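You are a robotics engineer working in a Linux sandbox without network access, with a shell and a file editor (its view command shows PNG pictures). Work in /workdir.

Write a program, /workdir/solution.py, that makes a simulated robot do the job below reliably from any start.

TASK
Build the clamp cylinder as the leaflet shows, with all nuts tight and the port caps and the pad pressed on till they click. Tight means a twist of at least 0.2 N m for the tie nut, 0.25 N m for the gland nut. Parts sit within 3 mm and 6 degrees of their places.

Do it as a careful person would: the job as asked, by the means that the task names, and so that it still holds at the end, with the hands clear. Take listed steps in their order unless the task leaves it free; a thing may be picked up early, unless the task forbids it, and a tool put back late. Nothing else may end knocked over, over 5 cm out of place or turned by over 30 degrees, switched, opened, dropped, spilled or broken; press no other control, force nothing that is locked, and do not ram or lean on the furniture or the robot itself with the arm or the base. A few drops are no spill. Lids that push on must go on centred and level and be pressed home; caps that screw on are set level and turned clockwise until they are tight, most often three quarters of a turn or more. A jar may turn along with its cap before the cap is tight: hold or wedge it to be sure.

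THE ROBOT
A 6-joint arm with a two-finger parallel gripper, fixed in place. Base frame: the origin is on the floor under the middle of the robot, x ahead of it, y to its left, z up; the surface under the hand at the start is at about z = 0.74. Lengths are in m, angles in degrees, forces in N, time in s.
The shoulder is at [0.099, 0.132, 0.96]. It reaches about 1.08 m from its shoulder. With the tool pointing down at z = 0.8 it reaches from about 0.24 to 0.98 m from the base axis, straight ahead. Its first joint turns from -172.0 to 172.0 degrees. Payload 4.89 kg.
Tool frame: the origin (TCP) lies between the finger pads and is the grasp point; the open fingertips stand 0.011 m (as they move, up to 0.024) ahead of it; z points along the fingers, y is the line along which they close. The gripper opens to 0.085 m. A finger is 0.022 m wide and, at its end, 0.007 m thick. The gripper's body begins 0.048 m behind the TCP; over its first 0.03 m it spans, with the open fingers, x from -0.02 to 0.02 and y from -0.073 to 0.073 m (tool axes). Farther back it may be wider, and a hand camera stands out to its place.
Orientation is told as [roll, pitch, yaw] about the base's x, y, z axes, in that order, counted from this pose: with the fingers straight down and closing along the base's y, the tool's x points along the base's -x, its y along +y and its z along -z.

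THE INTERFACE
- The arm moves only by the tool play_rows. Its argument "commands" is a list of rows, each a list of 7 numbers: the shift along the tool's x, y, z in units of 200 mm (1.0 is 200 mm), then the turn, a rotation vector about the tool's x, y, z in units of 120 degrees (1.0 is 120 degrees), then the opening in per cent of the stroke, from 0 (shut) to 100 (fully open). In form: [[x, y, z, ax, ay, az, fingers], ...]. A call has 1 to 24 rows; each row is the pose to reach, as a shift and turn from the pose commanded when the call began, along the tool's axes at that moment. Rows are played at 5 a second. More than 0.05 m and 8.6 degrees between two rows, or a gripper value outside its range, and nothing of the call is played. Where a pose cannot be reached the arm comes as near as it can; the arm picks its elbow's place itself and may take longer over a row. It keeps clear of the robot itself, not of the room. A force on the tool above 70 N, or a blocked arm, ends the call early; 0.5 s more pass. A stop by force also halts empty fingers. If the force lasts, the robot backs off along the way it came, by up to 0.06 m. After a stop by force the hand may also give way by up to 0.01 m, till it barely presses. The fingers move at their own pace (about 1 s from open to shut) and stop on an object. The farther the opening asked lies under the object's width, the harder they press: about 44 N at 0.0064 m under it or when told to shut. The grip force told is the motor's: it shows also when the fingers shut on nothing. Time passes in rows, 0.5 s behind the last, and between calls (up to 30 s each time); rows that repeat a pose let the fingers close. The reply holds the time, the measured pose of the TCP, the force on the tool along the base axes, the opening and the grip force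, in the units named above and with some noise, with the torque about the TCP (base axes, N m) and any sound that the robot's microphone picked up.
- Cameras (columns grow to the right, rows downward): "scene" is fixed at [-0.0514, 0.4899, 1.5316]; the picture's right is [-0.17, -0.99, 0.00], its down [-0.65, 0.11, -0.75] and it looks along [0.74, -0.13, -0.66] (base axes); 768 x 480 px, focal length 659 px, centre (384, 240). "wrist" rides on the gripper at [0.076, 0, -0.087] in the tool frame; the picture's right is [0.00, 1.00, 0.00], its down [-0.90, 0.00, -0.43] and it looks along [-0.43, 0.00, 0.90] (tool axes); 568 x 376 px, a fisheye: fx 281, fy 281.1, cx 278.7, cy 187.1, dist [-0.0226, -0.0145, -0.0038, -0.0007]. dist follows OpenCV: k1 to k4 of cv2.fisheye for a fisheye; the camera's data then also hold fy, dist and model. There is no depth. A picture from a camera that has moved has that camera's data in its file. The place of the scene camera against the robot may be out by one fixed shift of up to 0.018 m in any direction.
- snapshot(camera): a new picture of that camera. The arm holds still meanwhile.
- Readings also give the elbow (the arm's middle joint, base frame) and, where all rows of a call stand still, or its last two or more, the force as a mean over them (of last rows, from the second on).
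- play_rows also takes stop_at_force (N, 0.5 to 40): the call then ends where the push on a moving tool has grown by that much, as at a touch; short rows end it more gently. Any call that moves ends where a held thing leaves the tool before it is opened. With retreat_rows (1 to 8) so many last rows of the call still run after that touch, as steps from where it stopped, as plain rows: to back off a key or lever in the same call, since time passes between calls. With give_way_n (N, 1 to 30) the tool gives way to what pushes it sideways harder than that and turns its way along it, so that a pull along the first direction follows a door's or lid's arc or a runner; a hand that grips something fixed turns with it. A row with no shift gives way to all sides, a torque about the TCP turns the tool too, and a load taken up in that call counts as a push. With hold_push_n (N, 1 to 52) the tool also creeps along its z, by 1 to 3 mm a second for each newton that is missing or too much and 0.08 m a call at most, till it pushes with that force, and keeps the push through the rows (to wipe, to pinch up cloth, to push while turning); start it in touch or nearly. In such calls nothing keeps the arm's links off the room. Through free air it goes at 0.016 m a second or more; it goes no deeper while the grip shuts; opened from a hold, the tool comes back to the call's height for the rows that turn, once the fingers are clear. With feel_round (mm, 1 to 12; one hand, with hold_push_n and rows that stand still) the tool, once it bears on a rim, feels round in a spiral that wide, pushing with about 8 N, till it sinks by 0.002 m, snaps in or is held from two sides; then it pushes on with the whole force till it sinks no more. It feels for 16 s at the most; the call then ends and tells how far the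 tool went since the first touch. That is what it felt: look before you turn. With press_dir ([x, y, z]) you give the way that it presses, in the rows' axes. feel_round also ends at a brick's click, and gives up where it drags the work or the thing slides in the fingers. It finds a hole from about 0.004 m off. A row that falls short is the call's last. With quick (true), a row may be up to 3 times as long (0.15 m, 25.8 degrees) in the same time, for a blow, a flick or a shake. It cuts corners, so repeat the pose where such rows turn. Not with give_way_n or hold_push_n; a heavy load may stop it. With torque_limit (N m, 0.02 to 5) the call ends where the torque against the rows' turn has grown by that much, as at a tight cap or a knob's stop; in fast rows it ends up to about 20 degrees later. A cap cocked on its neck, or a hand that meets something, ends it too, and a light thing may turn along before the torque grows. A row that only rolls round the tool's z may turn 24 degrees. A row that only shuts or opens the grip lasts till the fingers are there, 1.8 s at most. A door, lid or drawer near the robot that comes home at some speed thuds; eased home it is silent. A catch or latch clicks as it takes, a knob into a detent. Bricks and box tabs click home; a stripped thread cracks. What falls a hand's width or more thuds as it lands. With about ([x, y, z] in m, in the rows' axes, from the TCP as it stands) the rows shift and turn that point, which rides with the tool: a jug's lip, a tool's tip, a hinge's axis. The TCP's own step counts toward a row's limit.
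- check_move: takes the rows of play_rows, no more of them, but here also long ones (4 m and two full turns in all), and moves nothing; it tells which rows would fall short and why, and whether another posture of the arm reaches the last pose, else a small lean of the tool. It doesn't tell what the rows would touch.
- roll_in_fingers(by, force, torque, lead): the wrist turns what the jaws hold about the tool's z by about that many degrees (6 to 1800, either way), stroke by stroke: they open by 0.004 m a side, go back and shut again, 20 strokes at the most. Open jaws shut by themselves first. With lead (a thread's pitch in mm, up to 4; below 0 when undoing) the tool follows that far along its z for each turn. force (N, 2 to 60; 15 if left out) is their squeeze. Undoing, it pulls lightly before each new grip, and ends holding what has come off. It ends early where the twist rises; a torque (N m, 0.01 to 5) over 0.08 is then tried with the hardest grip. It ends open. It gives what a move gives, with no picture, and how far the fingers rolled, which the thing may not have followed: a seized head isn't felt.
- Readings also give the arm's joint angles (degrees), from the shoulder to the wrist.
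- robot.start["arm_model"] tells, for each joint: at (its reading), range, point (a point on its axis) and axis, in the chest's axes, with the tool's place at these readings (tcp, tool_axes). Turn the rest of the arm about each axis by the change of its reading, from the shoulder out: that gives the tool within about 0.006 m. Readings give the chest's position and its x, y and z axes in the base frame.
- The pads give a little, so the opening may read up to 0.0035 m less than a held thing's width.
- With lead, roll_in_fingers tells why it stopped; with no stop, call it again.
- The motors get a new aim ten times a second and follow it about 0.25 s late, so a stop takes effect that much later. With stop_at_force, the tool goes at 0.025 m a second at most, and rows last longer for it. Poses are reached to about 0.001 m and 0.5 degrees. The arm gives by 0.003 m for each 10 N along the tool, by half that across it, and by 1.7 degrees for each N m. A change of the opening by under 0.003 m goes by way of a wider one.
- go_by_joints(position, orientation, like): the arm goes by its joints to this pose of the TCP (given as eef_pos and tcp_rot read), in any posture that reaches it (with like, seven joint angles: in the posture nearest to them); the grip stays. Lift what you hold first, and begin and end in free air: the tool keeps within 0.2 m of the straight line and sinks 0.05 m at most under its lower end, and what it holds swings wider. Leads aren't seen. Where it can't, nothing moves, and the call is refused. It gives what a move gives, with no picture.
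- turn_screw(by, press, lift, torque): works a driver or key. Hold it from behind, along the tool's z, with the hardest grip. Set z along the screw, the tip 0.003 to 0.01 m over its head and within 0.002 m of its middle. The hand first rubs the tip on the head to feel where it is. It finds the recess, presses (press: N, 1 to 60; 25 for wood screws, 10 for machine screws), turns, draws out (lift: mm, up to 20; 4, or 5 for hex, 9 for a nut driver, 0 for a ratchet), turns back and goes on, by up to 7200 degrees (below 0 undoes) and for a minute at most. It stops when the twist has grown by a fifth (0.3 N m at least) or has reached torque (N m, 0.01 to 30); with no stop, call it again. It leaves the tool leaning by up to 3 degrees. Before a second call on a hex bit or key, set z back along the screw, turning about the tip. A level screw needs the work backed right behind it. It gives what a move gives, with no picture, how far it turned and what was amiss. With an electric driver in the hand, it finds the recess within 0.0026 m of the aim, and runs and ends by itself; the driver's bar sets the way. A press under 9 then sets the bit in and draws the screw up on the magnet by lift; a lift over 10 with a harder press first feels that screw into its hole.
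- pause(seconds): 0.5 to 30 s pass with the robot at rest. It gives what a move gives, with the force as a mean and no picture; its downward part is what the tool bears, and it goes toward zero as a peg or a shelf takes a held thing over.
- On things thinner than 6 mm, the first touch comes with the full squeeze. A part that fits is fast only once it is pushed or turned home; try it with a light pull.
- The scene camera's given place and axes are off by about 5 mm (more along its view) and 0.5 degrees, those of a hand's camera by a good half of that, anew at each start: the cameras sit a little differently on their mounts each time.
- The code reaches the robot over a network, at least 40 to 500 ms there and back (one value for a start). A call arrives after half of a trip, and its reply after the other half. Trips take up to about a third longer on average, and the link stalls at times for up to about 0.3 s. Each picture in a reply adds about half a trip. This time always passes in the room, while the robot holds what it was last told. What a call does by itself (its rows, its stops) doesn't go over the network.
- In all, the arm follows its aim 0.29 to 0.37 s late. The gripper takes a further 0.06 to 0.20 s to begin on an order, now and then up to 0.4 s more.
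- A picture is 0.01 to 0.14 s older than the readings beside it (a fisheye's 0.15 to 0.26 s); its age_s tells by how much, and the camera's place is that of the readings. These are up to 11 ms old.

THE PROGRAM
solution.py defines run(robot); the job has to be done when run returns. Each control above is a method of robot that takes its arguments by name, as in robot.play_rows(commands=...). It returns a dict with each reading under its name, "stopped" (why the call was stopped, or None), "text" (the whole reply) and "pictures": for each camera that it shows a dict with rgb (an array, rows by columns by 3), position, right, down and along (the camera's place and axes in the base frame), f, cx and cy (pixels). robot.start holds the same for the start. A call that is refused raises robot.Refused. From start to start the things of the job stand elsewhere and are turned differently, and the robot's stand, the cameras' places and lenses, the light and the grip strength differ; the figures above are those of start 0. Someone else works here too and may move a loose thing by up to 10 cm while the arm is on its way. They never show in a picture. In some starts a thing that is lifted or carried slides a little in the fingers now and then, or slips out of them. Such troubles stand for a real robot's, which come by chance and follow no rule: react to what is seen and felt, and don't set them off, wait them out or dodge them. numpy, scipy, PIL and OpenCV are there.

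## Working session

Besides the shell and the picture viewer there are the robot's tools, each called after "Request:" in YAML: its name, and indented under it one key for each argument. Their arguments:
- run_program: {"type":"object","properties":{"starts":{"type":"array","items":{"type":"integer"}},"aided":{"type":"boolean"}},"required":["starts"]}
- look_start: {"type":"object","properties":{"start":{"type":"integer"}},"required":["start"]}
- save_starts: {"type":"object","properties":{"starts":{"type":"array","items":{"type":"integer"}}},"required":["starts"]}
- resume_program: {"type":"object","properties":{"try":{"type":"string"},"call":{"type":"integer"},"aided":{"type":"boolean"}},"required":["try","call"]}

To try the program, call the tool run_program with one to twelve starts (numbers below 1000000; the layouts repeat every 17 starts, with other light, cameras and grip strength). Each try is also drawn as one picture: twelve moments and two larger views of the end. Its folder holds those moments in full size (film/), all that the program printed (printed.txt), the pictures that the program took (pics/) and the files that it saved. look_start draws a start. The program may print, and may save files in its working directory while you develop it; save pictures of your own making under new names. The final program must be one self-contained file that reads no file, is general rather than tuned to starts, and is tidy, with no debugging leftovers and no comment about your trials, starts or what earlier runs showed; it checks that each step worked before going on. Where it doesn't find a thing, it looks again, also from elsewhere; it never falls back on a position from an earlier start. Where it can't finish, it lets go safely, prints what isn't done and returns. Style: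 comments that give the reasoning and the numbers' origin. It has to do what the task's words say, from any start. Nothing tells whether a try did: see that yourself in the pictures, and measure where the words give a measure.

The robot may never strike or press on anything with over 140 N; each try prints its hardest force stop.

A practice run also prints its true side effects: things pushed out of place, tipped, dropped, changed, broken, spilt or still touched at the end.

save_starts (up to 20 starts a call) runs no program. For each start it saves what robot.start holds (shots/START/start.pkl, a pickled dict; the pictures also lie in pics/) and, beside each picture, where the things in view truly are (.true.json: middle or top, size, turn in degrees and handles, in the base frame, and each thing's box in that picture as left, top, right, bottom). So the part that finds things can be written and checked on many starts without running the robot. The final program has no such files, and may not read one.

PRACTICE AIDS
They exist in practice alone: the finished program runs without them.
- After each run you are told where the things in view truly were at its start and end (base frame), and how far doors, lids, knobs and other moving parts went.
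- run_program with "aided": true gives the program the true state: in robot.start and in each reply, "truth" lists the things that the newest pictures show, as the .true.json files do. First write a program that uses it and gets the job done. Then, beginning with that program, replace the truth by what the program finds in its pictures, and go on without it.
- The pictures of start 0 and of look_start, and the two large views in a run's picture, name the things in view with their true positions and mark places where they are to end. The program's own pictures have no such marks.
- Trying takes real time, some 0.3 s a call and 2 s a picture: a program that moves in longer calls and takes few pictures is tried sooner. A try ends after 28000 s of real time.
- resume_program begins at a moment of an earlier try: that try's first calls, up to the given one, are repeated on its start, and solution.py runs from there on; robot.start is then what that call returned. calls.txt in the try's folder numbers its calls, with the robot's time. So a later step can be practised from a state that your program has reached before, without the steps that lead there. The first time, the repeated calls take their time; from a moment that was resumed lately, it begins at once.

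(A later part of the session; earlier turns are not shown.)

View /workdir/v/a.png

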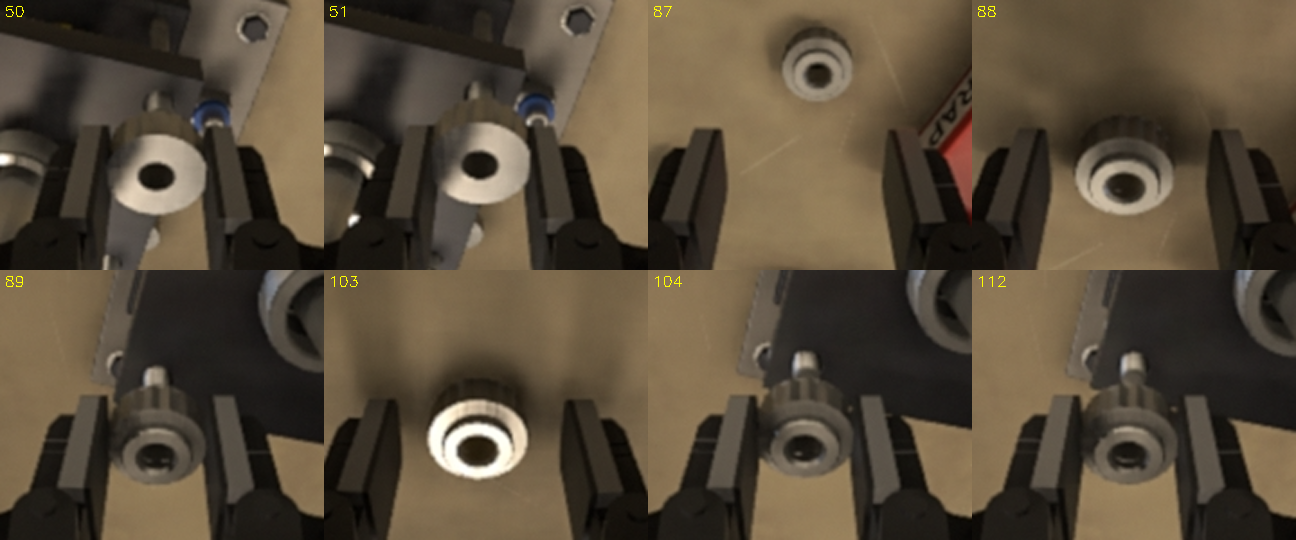

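```bash
cd /workdir && ls && wc -l src/*.py dev/*.py && cat src/a_shapes.py
```

```text
__pycache__
dev
mk.sh
pics
runs
shots
solution.py
src
start0
v
   247 src/a_shapes.py
   325 src/b_vision.py
   252 src/c_arm.py
   510 src/d_job.py
    36 dev/base.py
    17 dev/c1.py
    17 dev/e1.py
    23 dev/full.py
    21 dev/lib.py
    20 dev/m1.py
    11 dev/m2.py
    27 dev/m3.py
    51 dev/m4.py
    40 dev/m5.py
    61 dev/m6.py
    40 dev/meas.py
    11 dev/sheet.py
    22 dev/slides.py
    19 dev/t1.py
    17 dev/t2.py
    18 dev/t3.py
    78 dev/vis.py
    44 dev/wrap.py
     7 dev/x1.py
    28 dev/x2.py
    49 dev/x3.py
    84 dev/x4.py
    55 dev/x5.py
    23 dev/x6.py
  2153 total
"""Builds the clamp cylinder of the leaflet.

The hand camera is first calibrated on the bolted-down base.  Each part is then found by fitting its outline to
the pictures, picked up, measured again in the fingers, and put on by feel.  Every step is checked in a new
picture, and by the click or the twist where the job names one.

Lengths are in m unless they are given to tube() or box() or multiplied by MM; angles are in radians.
"""
from collections import Counter
from dataclasses import dataclass
from functools import cache
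from itertools import product

import cv2
import numpy as np
from scipy.ndimage import map_coordinates

MM = 0.001
DEG = np.pi / 180
X, Y, Z = np.eye(3)


class Trouble(Exception):
    """A step did not work, and is worth another try; the text says what was seen or felt."""


class Failure(Exception):
    """A step did not work in any try."""


def turn(vector):
    """Rotation matrix of a rotation vector."""
    return cv2.Rodrigues(np.asarray(vector, float))[0]


def turn_of(matrix):
    """Rotation vector of a rotation matrix."""
    return cv2.Rodrigues(np.ascontiguousarray(matrix))[0].ravel()


def swing(a, b):
    """The smallest rotation vector that takes direction a to direction b."""
    axis = np.cross(a, b)
    sine = np.linalg.norm(axis)
    return axis / max(sine, 1e-12) * np.arctan2(sine, a @ b)


def unit(v):
    return v / (np.linalg.norm(v, axis=-1, keepdims=True) + 1e-12)


def wrap(angle):
    return (angle + np.pi) % (2 * np.pi) - np.pi


def bearing(v):
    return np.arctan2(v[1], v[0])


def heading(angle):
    return np.stack([np.cos(angle), np.sin(angle), np.zeros_like(angle)], -1)


@dataclass(frozen=True, eq=False)
class Pose:
    p: np.ndarray
    R: np.ndarray

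    def world(self, points):
        return np.asarray(points) @ self.R.T + self.p

    def local(self, points):
        return (np.asarray(points) - self.p) @ self.R

    def __matmul__(self, other):
        return Pose(self.world(other.p), self.R @ other.R)

    def inverse(self):
        return Pose(-self.p @ self.R, self.R.T)

    def shifted(self, by):
        return Pose(self.p + by, self.R)

    def turned(self, vector, about):
        R = turn(vector)
        return Pose(about + R @ (self.p - about), R @ self.R)


def upright(p, yaw=0.0):
    return Pose(np.asarray(p, float), turn(Z * yaw))


# ------------------------------------------------------------------------------------------------ the things

def tube(radius, bottom, top, bore=0.0, x=0.0, y=0.0):
    return 'tube', np.array([x, y, radius, bore, bottom, top]) * MM


def box(x0, x1, y0, y1, bottom, top):
    return 'box', np.array([x0, y0, bottom, x1, y1, top]) * MM


def port(bottom, top):
    """The arm, coloured collar and nipple of an air port, on the +x side of a plate."""
    return [box(51, 84.8, -7.2, 7.2, bottom, top), tube(9, top, top + 3.5, x=76.2),
            tube(5.3, top + 3.5, top + 12.2, x=76.2)]


@dataclass(frozen=True, eq=False)
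class Kind:
    """A kind of part.  Its frame lies in the middle of its foot, with z along its axis."""
    name: str
    colour: str
    solids: list      # the first one's upper rim is the ring that the search looks for
    width: float = 0  # between the fingers
    tips: float = 0   # height of the fingertips over the foot when it is held

    @property
    def height(self):
        return max(size[5] for _, size in self.solids)

    @property
    def round(self):
        return all(form == 'tube' for form, _ in self.solids)


# All sizes are in mm, measured by fitting these same outlines to close pictures from many sides.  The lower rims
# are given as they show against their shadows, which is up to 1.6 mm off the foot.
CORNERS = [(1, 1), (-1, -1), (-1, 1), (1, -1)]  # crosswise, the order in which tie nuts are done up
TIE = 39.1                                      # tie rods stand at (+-TIE, +-TIE)
BASE = Kind('base', 'steel',
            [tube(23.6, 25.5, 31), box(-50.7, 50.7, -50.7, 50.7, 10.7, 25.5), box(-99, 99, -59.5, 59.5, 0, 10.7)]
            + [tube(3.7, 25.5, 105.5, x=i * TIE, y=j * TIE) for i, j in CORNERS]
            + [tube(6.2, 10.7, 14.3, x=i * 85.3, y=j * 45.1) for i, j in CORNERS] + port(10.7, 24.4))
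BARREL = Kind('barrel', 'yellow', [tube(29.1, -0.5, 54.7, 26)], 58 * MM, 30 * MM)
ROD = Kind('piston rod', 'steel', [tube(24.1, 0, 19.5), tube(7.8, 19.5, 116.4), tube(4.7, 116.4, 125)],
           16 * MM, 85 * MM)
RING = Kind('stop ring', 'steel', [tube(15.9, 1.4, 16, 8.5)], 32 * MM, 3 * MM)
HEAD = Kind('head', 'steel',
            [tube(17.1, 20.2, 34.3, 12.9), box(-51, 51, -51, 51, 4.6, 20.2)]
            + [tube(4.7, 20.19, 20.2, x=i * TIE, y=j * TIE) for i, j in CORNERS] + port(4.6, 19.3),
            34.5 * MM, 22 * MM)
NUT = Kind('tie nut', 'steel', [tube(12.6, -1, 15.4, 4.3)], 26 * MM, 4.5 * MM)
BLUE_CAP = Kind('blue port cap', 'blue', [tube(9.2, 0.8, 13.8)], 19 * MM, 3.5 * MM)
RED_CAP = Kind('red port cap', 'red', [tube(9.2, 0.8, 13.8)], 19 * MM, 3.5 * MM)
BUSH = Kind('gland bush', 'yellow', [tube(16.1, 15.4, 24, 8.8), tube(11.4, 0, 15.4, 8.8)], 33 * MM, 17 * MM)
WIPER = Kind('wiper', 'green', [tube(14.3, 0, 10.9, 8.9)], 29 * MM, 2 * MM)
GLAND = Kind('gland nut', 'steel', [tube(22.4, -1.6, 31.8, 9.5)], 46 * MM, 12 * MM)
PAD = Kind('clamp pad', 'orange', [tube(14.4, -1.2, 15.7)], 30 * MM, 3 * MM)
PARTS = [BARREL, ROD, RING, HEAD, NUT, BLUE_CAP, RED_CAP, BUSH, WIPER, GLAND, PAD]


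@dataclass(eq=False)
class Body:
    kind: Kind
    pose: Pose
    score: float = 0.0  # how well the pictures bear it out, see agreement()

    @property
    def middle(self):
        return self.pose.world(Z * self.kind.height / 2)

    def hides(self, points, eye):
        """Which of the points this body hides from the eye."""
        start = self.pose.local(points)
        way = self.pose.local(eye) - start
        way[np.abs(way) < 1e-9] = 1e-9
        skin = 0.15 * MM  # so that a solid does not hide its own edges
        hidden = np.zeros(len(start), bool)
        for form, s in self.kind.solids:
            if form == 'box':
                a, b = (s[:3] + skin - start) / way, (s[3:] - skin - start) / way
                hidden |= np.minimum(a, b).max(1).clip(0) < np.maximum(a, b).min(1).clip(None, 1)
            elif s[5] - s[4] > 2 * skin:
                a, b = (s[4] + skin - start[:, 2]) / way[:, 2], (s[5] - skin - start[:, 2]) / way[:, 2]
                off, flat = start[:, :2] - s[:2], (way[:, :2] ** 2).sum(1)
                mid = -(off * way[:, :2]).sum(1) / flat
                miss = (off ** 2).sum(1) - flat * mid ** 2
                outer, inner = (np.sqrt((r * r - miss).clip(0) / flat) for r in (s[2] - skin, s[3] + skin))
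                enter = np.maximum(np.minimum(a, b), mid - outer).clip(0)
                leave = np.minimum(np.maximum(a, b), mid + outer).clip(None, 1)
                hidden |= (enter < leave) & ((enter < mid - inner) | (leave > mid + inner))
        return hidden

    def outline(self, eye, step):
        """Points on the edges and silhouettes that the eye can see, and the edges' directions."""
        step = 1.25 ** np.round(np.log(step) / np.log(1.25))  # a few fixed steps, so that edge_points() can cache
        points, directions = ([table] for table in edge_points(self.kind, step))
        to_eye = self.pose.local(eye)
        for x, y, radius, _, bottom, top in (size for form, size in self.kind.solids if form == 'tube'):
            away = to_eye[:2] - (x, y)
            grazes = bearing(away) + np.array([-1, 1]) * np.arccos(min(1, radius / (np.hypot(*away) + 1e-9)))
            heights = bottom + shares(top - bottom, step) * (top - bottom)
            points.append((heading(grazes)[:, None] * radius + (x, y, 0) + heights[:, None] * Z).reshape(-1, 3))
            directions.append(np.tile(Z, (2 * len(heights), 1)))
        points = self.pose.world(np.vstack(points))
        seen = ~self.hides(points, eye)
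        return points[seen], np.vstack(directions)[seen] @ self.pose.R.T


def shares(length, step):
    n = max(2, int(length / step))
    return (np.arange(n) + 0.5) / n


@cache
def edge_points(kind, step):
    """Points about a step apart on all edges of a kind of part, and the edges' directions, in its own frame."""
    points, directions = [], []
    for form, s in kind.solids:
        if form == 'box':
            for axis, side in product(range(3), product((0, 1), repeat=2)):
                a, b = (np.where(np.insert(side, axis, end), s[3:], s[:3]) for end in (0, 1))
                points.append(a + shares(np.linalg.norm(b - a), step)[:, None] * (b - a))
                directions.append(np.tile(np.eye(3)[axis], (len(points[-1]), 1)))
        else:
            for radius, z in product(s[2:4][s[2:4] > 0], s[4:6]):
                angles = 2 * np.pi * shares(2 * np.pi * radius, step)
                points.append(heading(angles) * radius + [s[0], s[1], z])
                directions.append(heading(angles + np.pi / 2))
    return np.vstack(points), np.vstack(directions)


# ------------------------------------------------------------------------------------------------ the gripper

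# The hand camera in the tool frame: the data sheet's place and axes (it is tilted by 25.5 degrees).
CAMERA = Pose(np.array([0.0762, 0, -0.0865]), turn(Y * -25.5 * DEG) @ turn(Z * 90 * DEG))
STROKE = 85 * MM


def tip_reach(gap):
    """How far the fingertips stand ahead of the TCP; measured by touching the bench at these openings."""
    return np.interp(gap / MM, [0, 17, 30, 43, 59, 72, 85], [23.9, 24.2, 23.6, 22.2, 19.1, 15.5, 10.7]) * MM


def gripper_pieces(gap):
    """The fingers, links and palm as convex prisms in the tool frame (traced from the hand camera's view)."""
    y, tip = gap / 2 / MM, tip_reach(gap) / MM
    elbow = 68 - 4 * gap / STROKE
    profiles = [(11, [(y, tip), (y + 7, tip), (y + 7, tip - 38), (y, tip - 38)]),
                (9, [(y + 7, tip - 12), (y + 11, tip - 16), (y + 17, tip - 44), (y + 7, tip - 44)]),
                (14, [(y + 7, tip - 42), (y + 31, tip - 47), (y + 31, tip - 58), (y + 7, tip - 52)]),
                (19.5, [(y + 2, tip - 41), (y + 14, tip - 41), (20, -77), (7, -77)]),
                (14, [(y + 32, tip - 50), (y + 20, tip - 50), (elbow - 14, -84), (elbow, -78)]),
                (21, [(0, -62), (30, -62), (elbow - 10, -84), (0, -90)])]
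    return [np.array([[(x, side * a, b) for a, b in profile] for x in (-half, half)]) * MM
            for side in (-1, 1) for half, profile in profiles]
```

```bash
cd /workdir && cat src/b_vision.py
```

```text
# ------------------------------------------------------------------------------------------------ seeing

class View:
    """A picture with its camera.  gap is the gripper's opening, for a picture of the hand camera."""

    def __init__(self, picture, gap=None, mount=Pose(np.zeros(3), np.eye(3))):
        u, _, v = np.linalg.svd(np.array([picture['right'], picture['down'], picture['along']], float).T)
        self.told = Pose(np.array(picture['position'], float), u @ v)
        self.camera = self.told @ mount
        self.focal = np.array([picture['f'], picture.get('fy', picture['f'])])
        self.centre = np.array([picture['cx'], picture['cy']])
        self.fisheye = np.r_[picture['dist'][::-1], 1] if picture.get('model') == 'fisheye' else None
        self.rgb = np.asarray(picture['rgb'])
        rgb = self.rgb.astype(np.float32)
        # The square root evens out the grain between dark and bright places.
        self.image = cv2.GaussianBlur(16 * np.sqrt(rgb + 4), (0, 0), 0.7)
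        self.slopes = slopes(self.image)
        self.usable = np.ones(rgb.shape[:2], np.uint8)
        if gap is not None:
            rows, columns = np.indices(rgb.shape[:2])
            self.usable[np.hypot(columns - self.centre[0], rows - self.centre[1]) > 0.97 * self.focal[0]] = 0
            tool = self.told @ CAMERA.inverse()
            for piece in gripper_pieces(gap):
                corners = self.project(tool.world(piece.reshape(-1, 3)))
                cv2.fillConvexPoly(self.usable, cv2.convexHull(np.round(corners).astype(np.int32)), 0)
        self.usable = cv2.erode(self.usable, np.ones((7, 7), np.uint8), borderValue=0) > 0
        self.tint = self._tint(rgb)

    def _tint(self, rgb):
        """Log brightness, red/green and blue/green relative to the bench, which cancels light and colour cast."""
        red, green, blue = np.log(cv2.GaussianBlur(rgb, (0, 0), 0.8) + 6).transpose(2, 0, 1)
        tint = np.dstack([(red + green + blue) / 3, red - green, blue - green])
        # The bench is the commonest beige, and always fills much of the middle of the picture.
        h, w = self.usable.shape
        middle = np.s_[:h * 5 // 6:2, w // 5:w * 4 // 5:2]
        beige = tint[middle][self.usable[middle]]
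        beige = beige[(beige[:, 0] > 4) & (np.abs(beige[:, 1] - 0.12) < 0.2) & (np.abs(beige[:, 2] + 0.32) < 0.2)]
        if len(beige) < 100:
            return tint - np.float32([4.8, 0.12, -0.29])
        counts, a, b = np.histogram2d(beige[:, 1], beige[:, 2], 40, [[-0.08, 0.32], [-0.52, -0.12]])
        i, j = np.unravel_index(cv2.GaussianBlur(counts, (0, 0), 1).argmax(), counts.shape)
        near = np.hypot(beige[:, 1] - a[i] - 0.005, beige[:, 2] - b[j] - 0.005) < 0.03
        return tint - np.median(beige[near], 0)

    def project(self, points):
        q = self.camera.local(points)
        if self.fisheye is None:
            return q[..., :2] / q[..., 2:].clip(1e-3) * self.focal + self.centre
        side = np.hypot(q[..., 0], q[..., 1]) + 1e-12
        angle = np.arctan2(side, q[..., 2]).clip(0, 1.4)
        return q[..., :2] * (angle * np.polyval(self.fisheye, angle ** 2) / side)[..., None] * self.focal + self.centre

    def on_level(self, pixels, z):
        """Where the rays of these pixels meet the level z."""
        off = (np.asarray(pixels, float) - self.centre) / self.focal
        size = np.linalg.norm(off, axis=-1, keepdims=True) + 1e-12
        angle = np.arctan(size)
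        if self.fisheye is not None:
            for _ in range(8):
                angle = size / np.polyval(self.fisheye, angle ** 2)
        ray = np.concatenate([off / size * np.sin(angle), np.cos(angle)], -1) @ self.camera.R.T
        return self.camera.p + ray * (z - self.camera.p[2]) / np.minimum(ray[..., 2:], -0.05)

    def at(self, layer, pixels):
        """The nearest pixels of one of the picture's layers."""
        h, w = self.usable.shape
        return layer[np.rint(pixels[..., 1]).astype(int).clip(0, h - 1),
                     np.rint(pixels[..., 0]).astype(int).clip(0, w - 1)]

    def grain(self, point):
        """The size of a pixel at this point."""
        return np.linalg.norm(point - self.camera.p) / self.focal[0]

    def edges(self, body, others=(), spacing=2.5):
        """The body's visible edge points, with their pixels and the edges' normals in the picture."""
        points, directions = body.outline(self.camera.p, spacing * self.grain(body.middle))
        pixels = self.project(points)
        seen = self.at(self.usable, pixels)
        for other in others:
            if other is not body and np.linalg.norm(other.middle - body.middle) < 0.25:
                seen[seen] = ~other.hides(points[seen], self.camera.p)
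        along = unit(self.project(points + 0.1 * MM * directions) - pixels)
        return points[seen], pixels[seen], along[seen][:, ::-1] * [-1, 1]

    def nearest_edge(self, pixels, normals, reach):
        """Distance along each normal to the best colour step within reach (sub-pixel), and its strength."""
        steps = np.arange(-reach - 1, reach + 1.01, 0.5)
        track = (pixels[:, None] + normals[:, None] * steps[:, None]).T[::-1]
        colours = np.stack([map_coordinates(self.image[..., c], track, order=1, mode='nearest').T for c in range(3)])
        slope = np.linalg.norm(colours[..., 2:] - colours[..., :-2], axis=0)
        left, mid, right, steps = slope[:, :-2], slope[:, 1:-1], slope[:, 2:], steps[2:-2]
        merit = mid * ((mid >= left) & (mid > right)) * np.exp(-(steps / reach) ** 2)
        best = np.arange(len(pixels)), merit.argmax(1)
        fine = 0.25 * (left - right)[best] / np.minimum((left - 2 * mid + right)[best], -1e-6)
        return steps[best[1]] + fine.clip(-0.25, 0.25), mid[best] * (merit[best] > 0)

    def from_above(self, layer, centre, half, cell):
        """A layer as seen from straight above on the level of centre; rows run along y, columns along x."""
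        n = 8 * int(np.ceil(half / cell / 4))
        coarse = (np.arange(-8, n + 8, 8) + 3.5 - n / 2) * cell
        grid = centre + np.stack([*np.meshgrid(coarse, coarse), np.zeros((len(coarse),) * 2)], -1)
        pixels = cv2.resize(self.project(grid).astype(np.float32), None, fx=8, fy=8)[8:-8, 8:-8]
        return cv2.remap(layer.astype(np.float32), pixels, None, cv2.INTER_LINEAR)


def slopes(image):
    """The structure tensor (xx, xy, yy) of a colour picture."""
    dx, dy = cv2.Sobel(image, -1, 1, 0) / 8, cv2.Sobel(image, -1, 0, 1) / 8
    return np.dstack([(dx * dx).sum(2), (dx * dy).sum(2), (dy * dy).sum(2)])


def edginess(tensor, normal):
    """Near 1 for a strong edge with this normal, 0 for a blank place, below 0 for an edge that runs across."""
    xx, xy, yy = tensor[..., 0], tensor[..., 1], tensor[..., 2]
    across = xx * normal[..., 0] ** 2 + 2 * xy * normal[..., 0] * normal[..., 1] + yy * normal[..., 1] ** 2
    across, along = np.sqrt(across.clip(0)), np.sqrt((xx + yy - across).clip(0))
    return (across - along) / (across + along + 4)  # 4: about three times the grain's slope


def coloured(tint, colour):
    """Which pixels have this colour.  The bench's own ratios vary by only 0.02; the limits lie well outside."""
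    light, red, blue = tint[..., 0], tint[..., 1], tint[..., 2]
    if colour == 'bench':
        return (np.abs(red) < 0.06) & (blue > -0.12) & (blue < 0.045 - 0.05 * light.clip(-1, 0)) & (light > -0.9)
    if colour == 'steel':
        return (red > -0.22) & (red < 0.05) & (blue < 0.5) & ((blue > 0.03) | (light > 0.3))
    if colour == 'yellow':
        return (blue < -0.3) & (red > -0.2) & (red < 0.45)
    if colour == 'green':
        return (red < -0.3) & (blue < 0.2)
    if colour == 'blue':
        return (blue > 0.42) & (red < -0.15)
    return (red > 0.42) & ((blue > -0.2) if colour == 'red' else (blue <= -0.2))


def agreement(views, body, others=()):
    """Mean edginess along the body's visible edges: 0.4 to 0.7 for a true pose, under 0.25 for a wrong one."""
    values = []
    for view in views:
        _, pixels, normals = view.edges(body, others)
        values.append(edginess(view.at(view.slopes, pixels), normals))
    values = np.concatenate(values)
    return values.sum() / (len(values) + 4)


def colour_share(views, body, others=()):
    """The share of the body's visible skin, just inside the upper rim and on the wall, that has its colour."""
    x, y, radius, bore, bottom, top = body.kind.solids[0][1]
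    around = heading(np.arange(24) * 15 * DEG)
    face = around * (radius + max(bore, radius / 2)) / 2
    points = body.pose.world(np.vstack([face + Z * top, face + Z * bottom, around * radius + Z * (top + bottom) / 2]))
    if body.kind.colour == 'steel' and body.pose.R[2, 2] > 0.9:
        points = points[:24]  # a steel wall mirrors the bench
    values = [np.zeros(1)]
    for view in views:
        pixels = view.project(points)
        seen = view.at(view.usable, pixels)
        for other in (body, *others):
            seen &= ~other.hides(points, view.camera.p)
        values.append(coloured(view.at(view.tint, pixels[seen]), body.kind.colour))
    return np.concatenate(values).mean()


def moved(body, step, axes):
    """The body shifted by step[:3] and turned about its middle by step[3:], both along the given axes."""
    return Body(body.kind, body.pose.turned(axes @ step[3:], body.middle).shifted(axes @ step[:3]), body.score)


def robust_step(residuals, slopes_, prior, scale):
    """One Gauss-Newton step with Cauchy weights; prior is where the parameters stand, in units of their doubt."""
    step = np.zeros(len(prior))
    for _ in range(8):
        weighted = slopes_.T / (1 + ((residuals + slopes_ @ step) / scale) ** 2)
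        step = -np.linalg.solve(weighted @ slopes_ + np.eye(len(prior)), weighted @ residuals + prior)
    return step


def edge_equations(view, body, others, reach):
    """Edge points, their normals scaled by how much each is trusted, and their misfits in the same scale."""
    points, pixels, normals = view.edges(body, others)
    distance, strength = view.nearest_edge(pixels, normals, reach)
    trust = np.where(strength > 3, np.minimum(strength / 15, 1), 0)
    return points, pixels, normals * trust[:, None], -distance * trust


def fit(views, body, doubt, others=(), axes=np.eye(3), reaches=(4, 2.5, 1.5, 1.5)):
    """Moves the body onto the pictures' edges.  doubt: how far (mm, degrees) it may be off along each axis."""
    doubt = np.asarray(doubt) * [MM, MM, MM, DEG, DEG, DEG]
    others = [other for other in others if other is not body]
    total = np.zeros(6)
    for reach in reaches:
        now = moved(body, total * doubt, axes)
        rows, misfits = [], []
        for view in views:
            points, pixels, normals, misfit = edge_equations(view, now, others, reach)
            motions = list(axes.T) + [np.cross(axis, points - now.middle) for axis in axes.T]
            rows.append(np.stack([((view.project(points + 1e-5 * m) - pixels) * normals).sum(1) / 1e-5
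                                  for m in motions], 1) * doubt)
            misfits.append(misfit)
        # Neighbouring points share their errors, so each counts as if it were good to only 1.5 pixels.
        total += robust_step(np.concatenate(misfits) / 1.5, np.vstack(rows) / 1.5, total, reach / 6)
    result = moved(body, total * doubt, axes)
    result.score = agreement(views, result, others)
    return result


def best_shift(views, body, shifts, others=()):
    """The body at that one of the shifts where its edges agree best."""
    total, count = np.zeros(len(shifts)), 4
    for view in views:
        points, _, normals = view.edges(body, others, 4)
        total += edginess(view.at(view.slopes, view.project(points + shifts[:, None])), normals).sum(1)
        count += len(points)
    return Body(body.kind, body.pose.shifted(shifts[total.argmax()]), total.max() / count)


def lattice(a, b, half, step):
    """Shifts along directions a and b, up to half in each."""
    t = np.arange(-half, half + step / 2, step)
    return (t[:, None, None] * a + t[:, None] * b).reshape(-1, 3)


def calibrate(views, base):
    """Fits the hand camera's mounting error and the base's pose together; returns both."""
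    mount = Pose(np.zeros(3), np.eye(3))
    # Doubts from the data sheet (3 mm, more along the view, 0.3 degrees); the base stands level on the bench.
    doubt = np.array([3 * MM, 3 * MM, 5 * MM] + [0.3 * DEG] * 3 + [20 * MM, 20 * MM, 1 * MM, 5 * DEG])
    total, first = np.zeros(10), base
    # At first the pictures disagree by more than an edge search reaches, so each gets a match of its own.
    matches = [fit([view], best_shift([view], base, lattice(X, Y, 27 * MM, 1.5 * MM)), (5, 5, 15, 0, 0, 2))
               for view in views]
    for reach in (2.5, 6, 4, 2.5, 1.5, 1.5):
        rows, misfits = [], []
        for view, match in zip(views, matches):
            points, found, normals, misfit = edge_equations(view, match, (), reach)
            points = base.pose.world(match.pose.local(points))
            pixels = view.project(points)
            axes = view.camera.R.T
            motions = (list(-axes) + [np.cross(-axis, points - view.camera.p) for axis in axes]
                       + [X, Y, Z, np.cross(Z, points - base.middle)])
            rows.append(np.stack([((view.project(points + 1e-5 * m) - pixels) * normals).sum(1) / 1e-5
                                  for m in motions], 1) * doubt)
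            misfits.append(misfit + ((pixels - found) * normals).sum(1))
        total += robust_step(np.concatenate(misfits) / 3, np.vstack(rows) / 3, total, reach / 12)
        values = total * doubt
        mount = Pose(values[:3], turn(values[3:6]))
        base = moved(first, np.r_[values[6:9], 0, 0, values[9]], np.eye(3))
        matches = [base] * len(views)
        for view in views:
            view.camera = view.told @ mount
    base.score = agreement(views, base)
    return mount, base


def rims(view, kind, centre, half, count):
    """Places of the foot, within half of centre, where a ring like the kind's upper rim shows."""
    _, _, radius, bore, _, top = kind.solids[0][1]
    cell = max(0.8 * view.grain(centre), half / 320)
    level = centre + Z * top
    tensor = slopes(view.from_above(view.image, level, half, cell)) * np.float32((view.grain(centre) / cell) ** 2)
    tensor *= view.from_above(view.usable, level, half, cell)[..., None] > 0.99
    merit = np.zeros(tensor.shape[:2], np.float32)
    radii = [radius, bore] if bore else [radius]
    for normal in heading(np.arange(10) * 18 * DEG)[:, :2]:
        edge = edginess(tensor, normal.astype(np.float32))
        for r in radii + [-r for r in radii]:
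            merit += cv2.warpAffine(edge, np.c_[np.eye(2), normal * r / cell], edge.shape[::-1]) / (20 * len(radii))
    size = 2 * int(radius / cell) + 1
    paint = view.from_above(coloured(view.tint, kind.colour), level, half, cell)
    merit *= (cv2.blur(paint, (size, size)) * 6).clip(0, 1)
    rows, columns = np.nonzero((merit == cv2.dilate(merit, np.ones((size, size), np.uint8))) & (merit > 0.15))
    order = np.argsort(-merit[rows, columns])[:count]
    return centre + np.c_[columns - len(merit) / 2, rows - len(merit) / 2, 0 * rows][order] * cell


ON_BENCH = (5, 5, 0, 0, 0, 0)


def settle_standing(views, kind, place, others=()):
    """The best fit of a part that stands upright near this place."""
    if kind.round:
        return fit(views, Body(kind, upright(place)), ON_BENCH, others, reaches=(3, 2, 1.5))
    # The square plate fits in four ways; the whole outline and the port's coloured collar tell them apart.
    turns = [Body(kind, upright(place, yaw)) for yaw in np.arange(0, 180 if kind is BASE else 90, 4) * DEG]
    body = fit(views, max(turns, key=lambda b: agreement(views[:1], b)), (5, 5, 0, 0, 0, 5), others)
    _, (x, _, radius, _, _, top) = kind.solids[-2]
    collar = heading(np.arange(12) * 30 * DEG) * 0.8 * radius + [x, 0, top]
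    options = []
    for quarter in range(0, 4, 2 if kind is BASE else 1):
        option = moved(body, np.r_[0, 0, 0, 0, 0, quarter * 90 * DEG], np.eye(3))
        option.score = agreement(views, option, others)
        paint = np.mean([coloured(view.at(view.tint, view.project(option.pose.world(collar))),
                                  'blue' if kind is BASE else 'red') for view in views])
        options.append((option.score + 0.3 * paint, option))
    return fit(views, max(options, key=lambda option: option[0])[1], (2, 2, 0, 0, 0, 2), others, reaches=(2, 1.5))


def on_plate(views, body):
    """Whether the ring that was found has a plate round it, as the head's neck and the base's spigot have."""
    plate = body.kind.solids[1][1]
    points = body.pose.world(heading(np.arange(24) * 15 * DEG) * 0.8 * plate[3] + Z * plate[5])
    bench = [view.at(coloured(view.tint, 'bench'), pixels)[view.at(view.usable, pixels)]
             for view in views for pixels in [view.project(points)]]
    return np.concatenate([[True], *bench]).mean() < 0.3


def find_standing(views, kind, centre, half, others=(), count=8):
    """Parts of this kind that stand upright on the level of centre, the best first."""
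    places = []
    for view in views:
        for place in rims(view, kind, centre, half, count):
            if all(np.linalg.norm(place - known) > 6 * MM for known in places):
                places.append(place)
    found = []
    for place in places:
        first = Body(kind, upright(place))
        if colour_share(views, first, others) < 0.3 or not (kind.round or on_plate(views, first)):
            continue
        nearest_first = sorted(views, key=lambda view: -len(view.edges(first)[0]))
        body = settle_standing(nearest_first, kind, place, others)
        if body.score > 0.2 and colour_share(views, body, others) > 0.4:
            found.append(body)
    return sorted(found, key=lambda body: -body.score)
```

```bash
cd /workdir && cat src/c_arm.py
```

```text
# ------------------------------------------------------------------------------------------------ moving

DOWN = np.diag([-1.0, 1.0, -1.0])  # the tool's axes at roll = pitch = yaw = 0
ROLL_LIMIT = 165 * DEG             # the last joint turns 175 degrees either way


class Arm:
    """Moves the tool by absolute poses, and knows which of them the joints can reach."""

    def __init__(self, robot):
        self.robot = robot
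        self.reading = robot.start
        self.aim = self.pose  # the commanded pose, from which the rows of a call count
        self.opening = min(self.gap, STROKE)
        self.bite = 0.0       # the gap between the fingers while they carry a part, else 0
        self.sounds = ''
        model = robot.start['arm_model']
        joints, side = np.array(model['point']), np.array(model['axis'][1])
        self.shoulder = joints[0] + robot.start['chest position']
        self.upper_arm, self.forearm = (np.linalg.norm(np.cross(joints[b] - joints[a], side))
                                        for a, b in ((1, 3), (3, 4)))
        self.offset = side @ (joints[5] - joints[0])
        self.wrist = np.linalg.norm(np.cross(joints[6] - joints[5], model['axis'][6]))
        self.hand = (model['tcp'] - joints[5]) @ model['axis'][6]

    @property
    def pose(self):
        roll, pitch, yaw = np.array(self.reading['tcp_rot']) * DEG
        return Pose(np.array(self.reading['eef_pos']), turn(Z * yaw) @ turn(Y * pitch) @ turn(X * roll) @ DOWN)

    @property
    def gap(self):
        return self.reading['finger_gap']

    def side(self, p, pointing):
        """The direction of the shoulder's, elbow's and first wrist joint's axes."""
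        wrist = (p - pointing * self.hand - self.shoulder)[:2]
        return heading(bearing(wrist) - np.arcsin(min(1, self.offset / np.linalg.norm(wrist))) + np.pi / 2)

    def roll(self, pose):
        """The last joint's angle."""
        side = self.side(pose.p, pose.R[:, 2])
        return np.arctan2(side @ pose.R[:, 0], side @ pose.R[:, 1])

    def rolled(self, p, pointing, roll):
        """The pose at p with the fingers pointing that way and the last joint at this angle."""
        x = unit(np.cross(self.side(p, pointing), pointing))
        return Pose(p, np.c_[x, np.cross(pointing, x), pointing] @ turn(Z * roll))

    def links(self, pose):
        """Points on the undersides of the wrist and forearm, or None where the joints can't take the pose."""
        pointing = pose.R[:, 2]
        side = self.side(pose.p, pointing)
        last = pose.p - pointing * self.hand
        middle = last - unit(np.cross(pointing, side)) * self.wrist
        first = middle - side * self.offset
        span = np.linalg.norm(first - self.shoulder)
        # 8 mm short of a straight elbow, where the arm would lose its stiffness.
        if not 0.2 < span < self.upper_arm + self.forearm - 8 * MM or abs(self.roll(pose)) > ROLL_LIMIT:
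            return None
        along = (span ** 2 + self.upper_arm ** 2 - self.forearm ** 2) / (2 * span)
        out = unit(first - self.shoulder)
        elbow = self.shoulder + out * along + np.cross(out, side) * np.sqrt(self.upper_arm ** 2 - along ** 2)
        spine = np.vstack([np.linspace(a, b, n) for a, b, n in
                           ((last, middle, 4), (middle, first - side * 0.03, 5), (first, elbow, 12))])
        return (spine[:, None] + 0.055 * unit(np.vstack([-Z, heading(np.arange(8) * 45 * DEG) - 0.7 * Z]))
                ).reshape(-1, 3)

    def line(self, a, b, step=45 * MM):
        """Poses from a to b, one for each row; the last joint never passes its end."""
        rolls = self.roll(a), self.roll(b)
        n = max(1, int(np.ceil(np.linalg.norm(b.p - a.p) / step - 1e-6)))
        while True:
            poses = [self.rolled(a.p + t * (b.p - a.p), unit(a.R[:, 2] + t * (b.R[:, 2] - a.R[:, 2])),
                                 rolls[0] + t * (rolls[1] - rolls[0])) for t in np.arange(n + 1) / n]
            worst = max(np.linalg.norm(turn_of(u.R.T @ v.R)) for u, v in zip(poses, poses[1:]))
            if worst < 8.4 * DEG:  # a row may turn 8.6 degrees
                return poses[1:]
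            n = max(n + 1, int(n * worst / (8.4 * DEG)))

    def call(self, control, **arguments):
        """Runs one of the robot's controls, and returns why it stopped, or ''."""
        self.reading = getattr(self.robot, control)(**arguments)
        self.sounds += ' '.join(line for line in self.reading['text'].splitlines() if 'heard' in line)
        if control != 'pause':
            self.aim = self.pose
        stopped = self.reading['stopped'] or ''
        if self.bite and (self.gap < self.bite - 4 * MM or 'left the' in stopped):
            raise Trouble('it slipped out of the fingers')
        return stopped

    def play(self, poses, opening=None, **options):
        """Plays the poses as rows, with one opening or one for each, and returns why that stopped, or ''."""
        openings = np.broadcast_to(self.opening if opening is None else opening, len(poses)).clip(0, STROKE)
        self.opening = openings[-1]
        for first in range(0, len(poses), 24):
            start, batch = self.aim, poses[first:first + 24]
            steps = [start.inverse() @ pose for pose in batch]
            rows = [np.r_[step.p / 0.2, turn_of(step.R) / (120 * DEG), 100 * gap / STROKE].round(7).tolist()
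                    for step, gap in zip(steps, openings[first:])]
            stopped = self.call('play_rows', commands=rows, **options)
            # The robot does not tell its aim: it is the last row, or after a touch the nearest point of the rows'
            # line, or after anything else the measured pose.
            if "on the row's line" in stopped and 'stop_at_force' in options:
                way = unit(batch[-1].p - start.p)
                self.aim = Pose(start.p + way * ((self.pose.p - start.p) @ way), start.R)
            if stopped or 'out of reach' in self.reading['text']:
                return stopped or 'fell short'
            if 'hold_push_n' not in options:
                self.aim = batch[-1]
        return ''

    def go(self, *poses, opening=None, step=45 * MM):
        """Through free air by way of these poses.  Each is repeated, as the arm lags and would cut the corner."""
        rows, last = [], self.aim
        for pose in poses:
            rows += self.line(last, pose, step) + [pose]
            last = pose
        stopped = self.play(rows, opening)
        if stopped:
            raise Trouble(f'a move through free air ended early ({stopped})')
        # Fast moves end up to 1.7 mm off their aim; anything more has crept into the bookkeeping at a stop.
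        if np.linalg.norm(self.pose.p - last.p) > 3 * MM:
            self.aim = self.pose

    def go_exactly(self, pose):
        """Slow rows end within 0.5 mm and 0.2 degrees of their aim, so what is left shows where the aim truly is."""
        for _ in range(4):
            self.go(pose, step=2 * MM)
            miss, tilt = self.pose.p - pose.p, turn_of(self.pose.R @ pose.R.T)
            if np.hypot(*miss[:2]) < 0.7 * MM and abs(miss[2]) < MM and np.linalg.norm(tilt) < 0.5 * DEG:
                break
            self.aim = Pose(pose.p + 0.7 * miss, turn(0.7 * tilt) @ pose.R)

    def feel(self, shift, force, step=2 * MM):
        """Moves by the shift until something pushes back with this force; returns whether it did."""
        n = max(1, int(np.ceil(np.linalg.norm(shift) / step)))
        poses = [self.aim.shifted(shift * (i + 1) / n) for i in range(n)]
        return bool(self.play(poses + poses[-1:], stop_at_force=force))

    def rolls(self, angle, step):
        """Rows that turn the tool about its own axis, clockwise as seen from above."""
        n = max(1, int(np.ceil(abs(angle) / step)))
        return [Pose(self.aim.p, self.aim.R @ turn(Z * angle * (i + 1) / n)) for i in range(n)]

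    def roll_by(self, angle, step, **options):
        poses = self.rolls(angle, step)
        return self.play(poses + poses[-1:], **options)

    def regrip(self, pose, wide, tight):
        """Opens, rolls to a pose on the same axis, and shuts.  A row that only rolls may turn 24 degrees."""
        rolls = self.rolls(self.roll(pose) - self.roll(self.aim), 23.9 * DEG)
        poses = [self.aim, *rolls, *self.line(rolls[-1], pose), pose, pose, pose]
        stopped = self.play(poses, [wide] * (len(poses) - 1) + [tight])
        if stopped:
            raise Trouble(f'the fingers did not get round the nut ({stopped})')

    def grip(self, opening):
        self.bite = 0.0
        self.play([self.aim] * 2, opening)

    def relax(self):
        """Aims at where the tool is, so that it does not spring when the fingers open."""
        self.play([self.pose] * 2)


@cache
def hand_points(gap):
    """Points on the hand's skin, in the tool frame."""
    pieces = gripper_pieces(gap)
    # The camera and the housing opposite it, sized from the scene camera's pictures.
    for half, profile in ((16, [(40, -100), (72, -78), (100, -92), (88, -122)]),
                          (14, [(-36, -60), (-61, -60), (-61, -108), (-36, -108)])):
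        pieces.append(np.array([[(x, y, z) for x, z in profile] for y in (-half, half)]) * MM)
    points = [heading(np.arange(24) * 15 * DEG) * 38 * MM - Z * z * MM for z in (78, 110, 150, 190)]
    for near, far in pieces:
        for share in (0, 0.5, 1):
            ring = near + share * (far - near)
            points += [np.linspace(a, b, 2 + int(np.linalg.norm(b - a) / (6 * MM)))[1:]
                       for a, b in zip(ring, np.roll(ring, 1, 0))]
    return np.vstack(points)


class Bench:
    """A height map of the bench: the known parts by their shapes, all else by where no bare bench was seen."""
    CELL = 2.5 * MM
    HALF = 0.7
    MARGINS = np.array([2.5, 5, 7.5, 12.5, 20]) * MM

    def __init__(self, centre):
        self.centre = centre
        self.n = int(2 * self.HALF / self.CELL)
        self.bare = np.zeros((self.n, self.n), bool)
        self.tray = np.zeros((self.n, self.n), np.uint8)
        self.layers = []

    def cells(self, points):
        return np.rint((points - self.centre)[..., :2] / self.CELL + self.n / 2).astype(np.int32).clip(0, self.n - 1)

    def stamp(self, layer, body):
        """Raises the layer to the top of each of the body's solids."""
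        for form, s in body.kind.solids:
            if form == 'box':
                corners = np.array([np.where([i & 1, i & 2, i & 4], s[3:], s[:3]) for i in range(8)])
            else:
                corners = np.vstack([heading(np.arange(16) * 22.5 * DEG) * s[2] + [s[0], s[1], z] for z in s[4:6]])
            corners = body.pose.world(corners)
            hull = cv2.convexHull(self.cells(corners))
            x, y, w, h = cv2.boundingRect(hull)
            patch = cv2.fillConvexPoly(np.zeros((h, w), np.float32), hull - [x, y], corners[:, 2].max() - self.centre[2])
            np.maximum(layer[y:y + h, x:x + w], patch, out=layer[y:y + h, x:x + w])

    def learn(self, views, bodies):
        """Notes where these pictures show bare bench.  The ground under and right round a known body is bare, too."""
        for view in views:
            bare = cv2.erode((coloured(view.tint, 'bench') & view.usable).astype(np.uint8), np.ones((2, 2), np.uint8))
            self.bare |= view.from_above(bare, self.centre, self.HALF, self.CELL) > 0.9
            red = view.from_above(coloured(view.tint, 'red') & view.usable, self.centre, self.HALF, self.CELL) > 0.5
            self.tray |= cv2.morphologyEx(np.uint8(red), cv2.MORPH_OPEN, disc(8))  # the only wide red thing
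        under = np.zeros(self.bare.shape, np.float32)
        for body in bodies:
            self.stamp(under, body)
        self.bare |= cv2.dilate(under, disc(4)) > 0

    def build(self, bodies):
        # Specks are grain or scratches.  The tray is 28 mm high.  Other things count as 60 mm high at their edge
        # (the steel blocks) and as rising like the leaflet, which leans back at 57 degrees and is 260 mm high.
        taken = cv2.morphologyEx(np.uint8(~self.bare), cv2.MORPH_OPEN, disc(2))
        tray = taken & cv2.dilate(self.tray, disc(4))
        taken = cv2.morphologyEx(taken - tray, cv2.MORPH_CLOSE, disc(8))
        inside = cv2.distanceTransform(taken, cv2.DIST_L2, 5) * self.CELL
        heights = np.where(taken, (0.06 + 1.3 * inside).clip(0, 0.26), 0.03 * tray).astype(np.float32)
        for body in bodies:
            self.stamp(heights, body)
        self.layers = [cv2.dilate(heights, disc(round(margin / self.CELL))) for margin in self.MARGINS]

    def room(self, points):
        """The widest of the margins that these points keep from all things on the bench, or 0."""
        x, y = self.cells(points).T
        z = points[:, 2] - self.centre[2]
        room = 0.0
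        for margin, layer in zip(self.MARGINS, self.layers):
            if np.any((z < layer[y, x] + margin) & (layer[y, x] > 0)):
                break
            room = margin
        return room


def disc(radius):
    return cv2.getStructuringElement(cv2.MORPH_ELLIPSE, (2 * radius + 1,) * 2)
```

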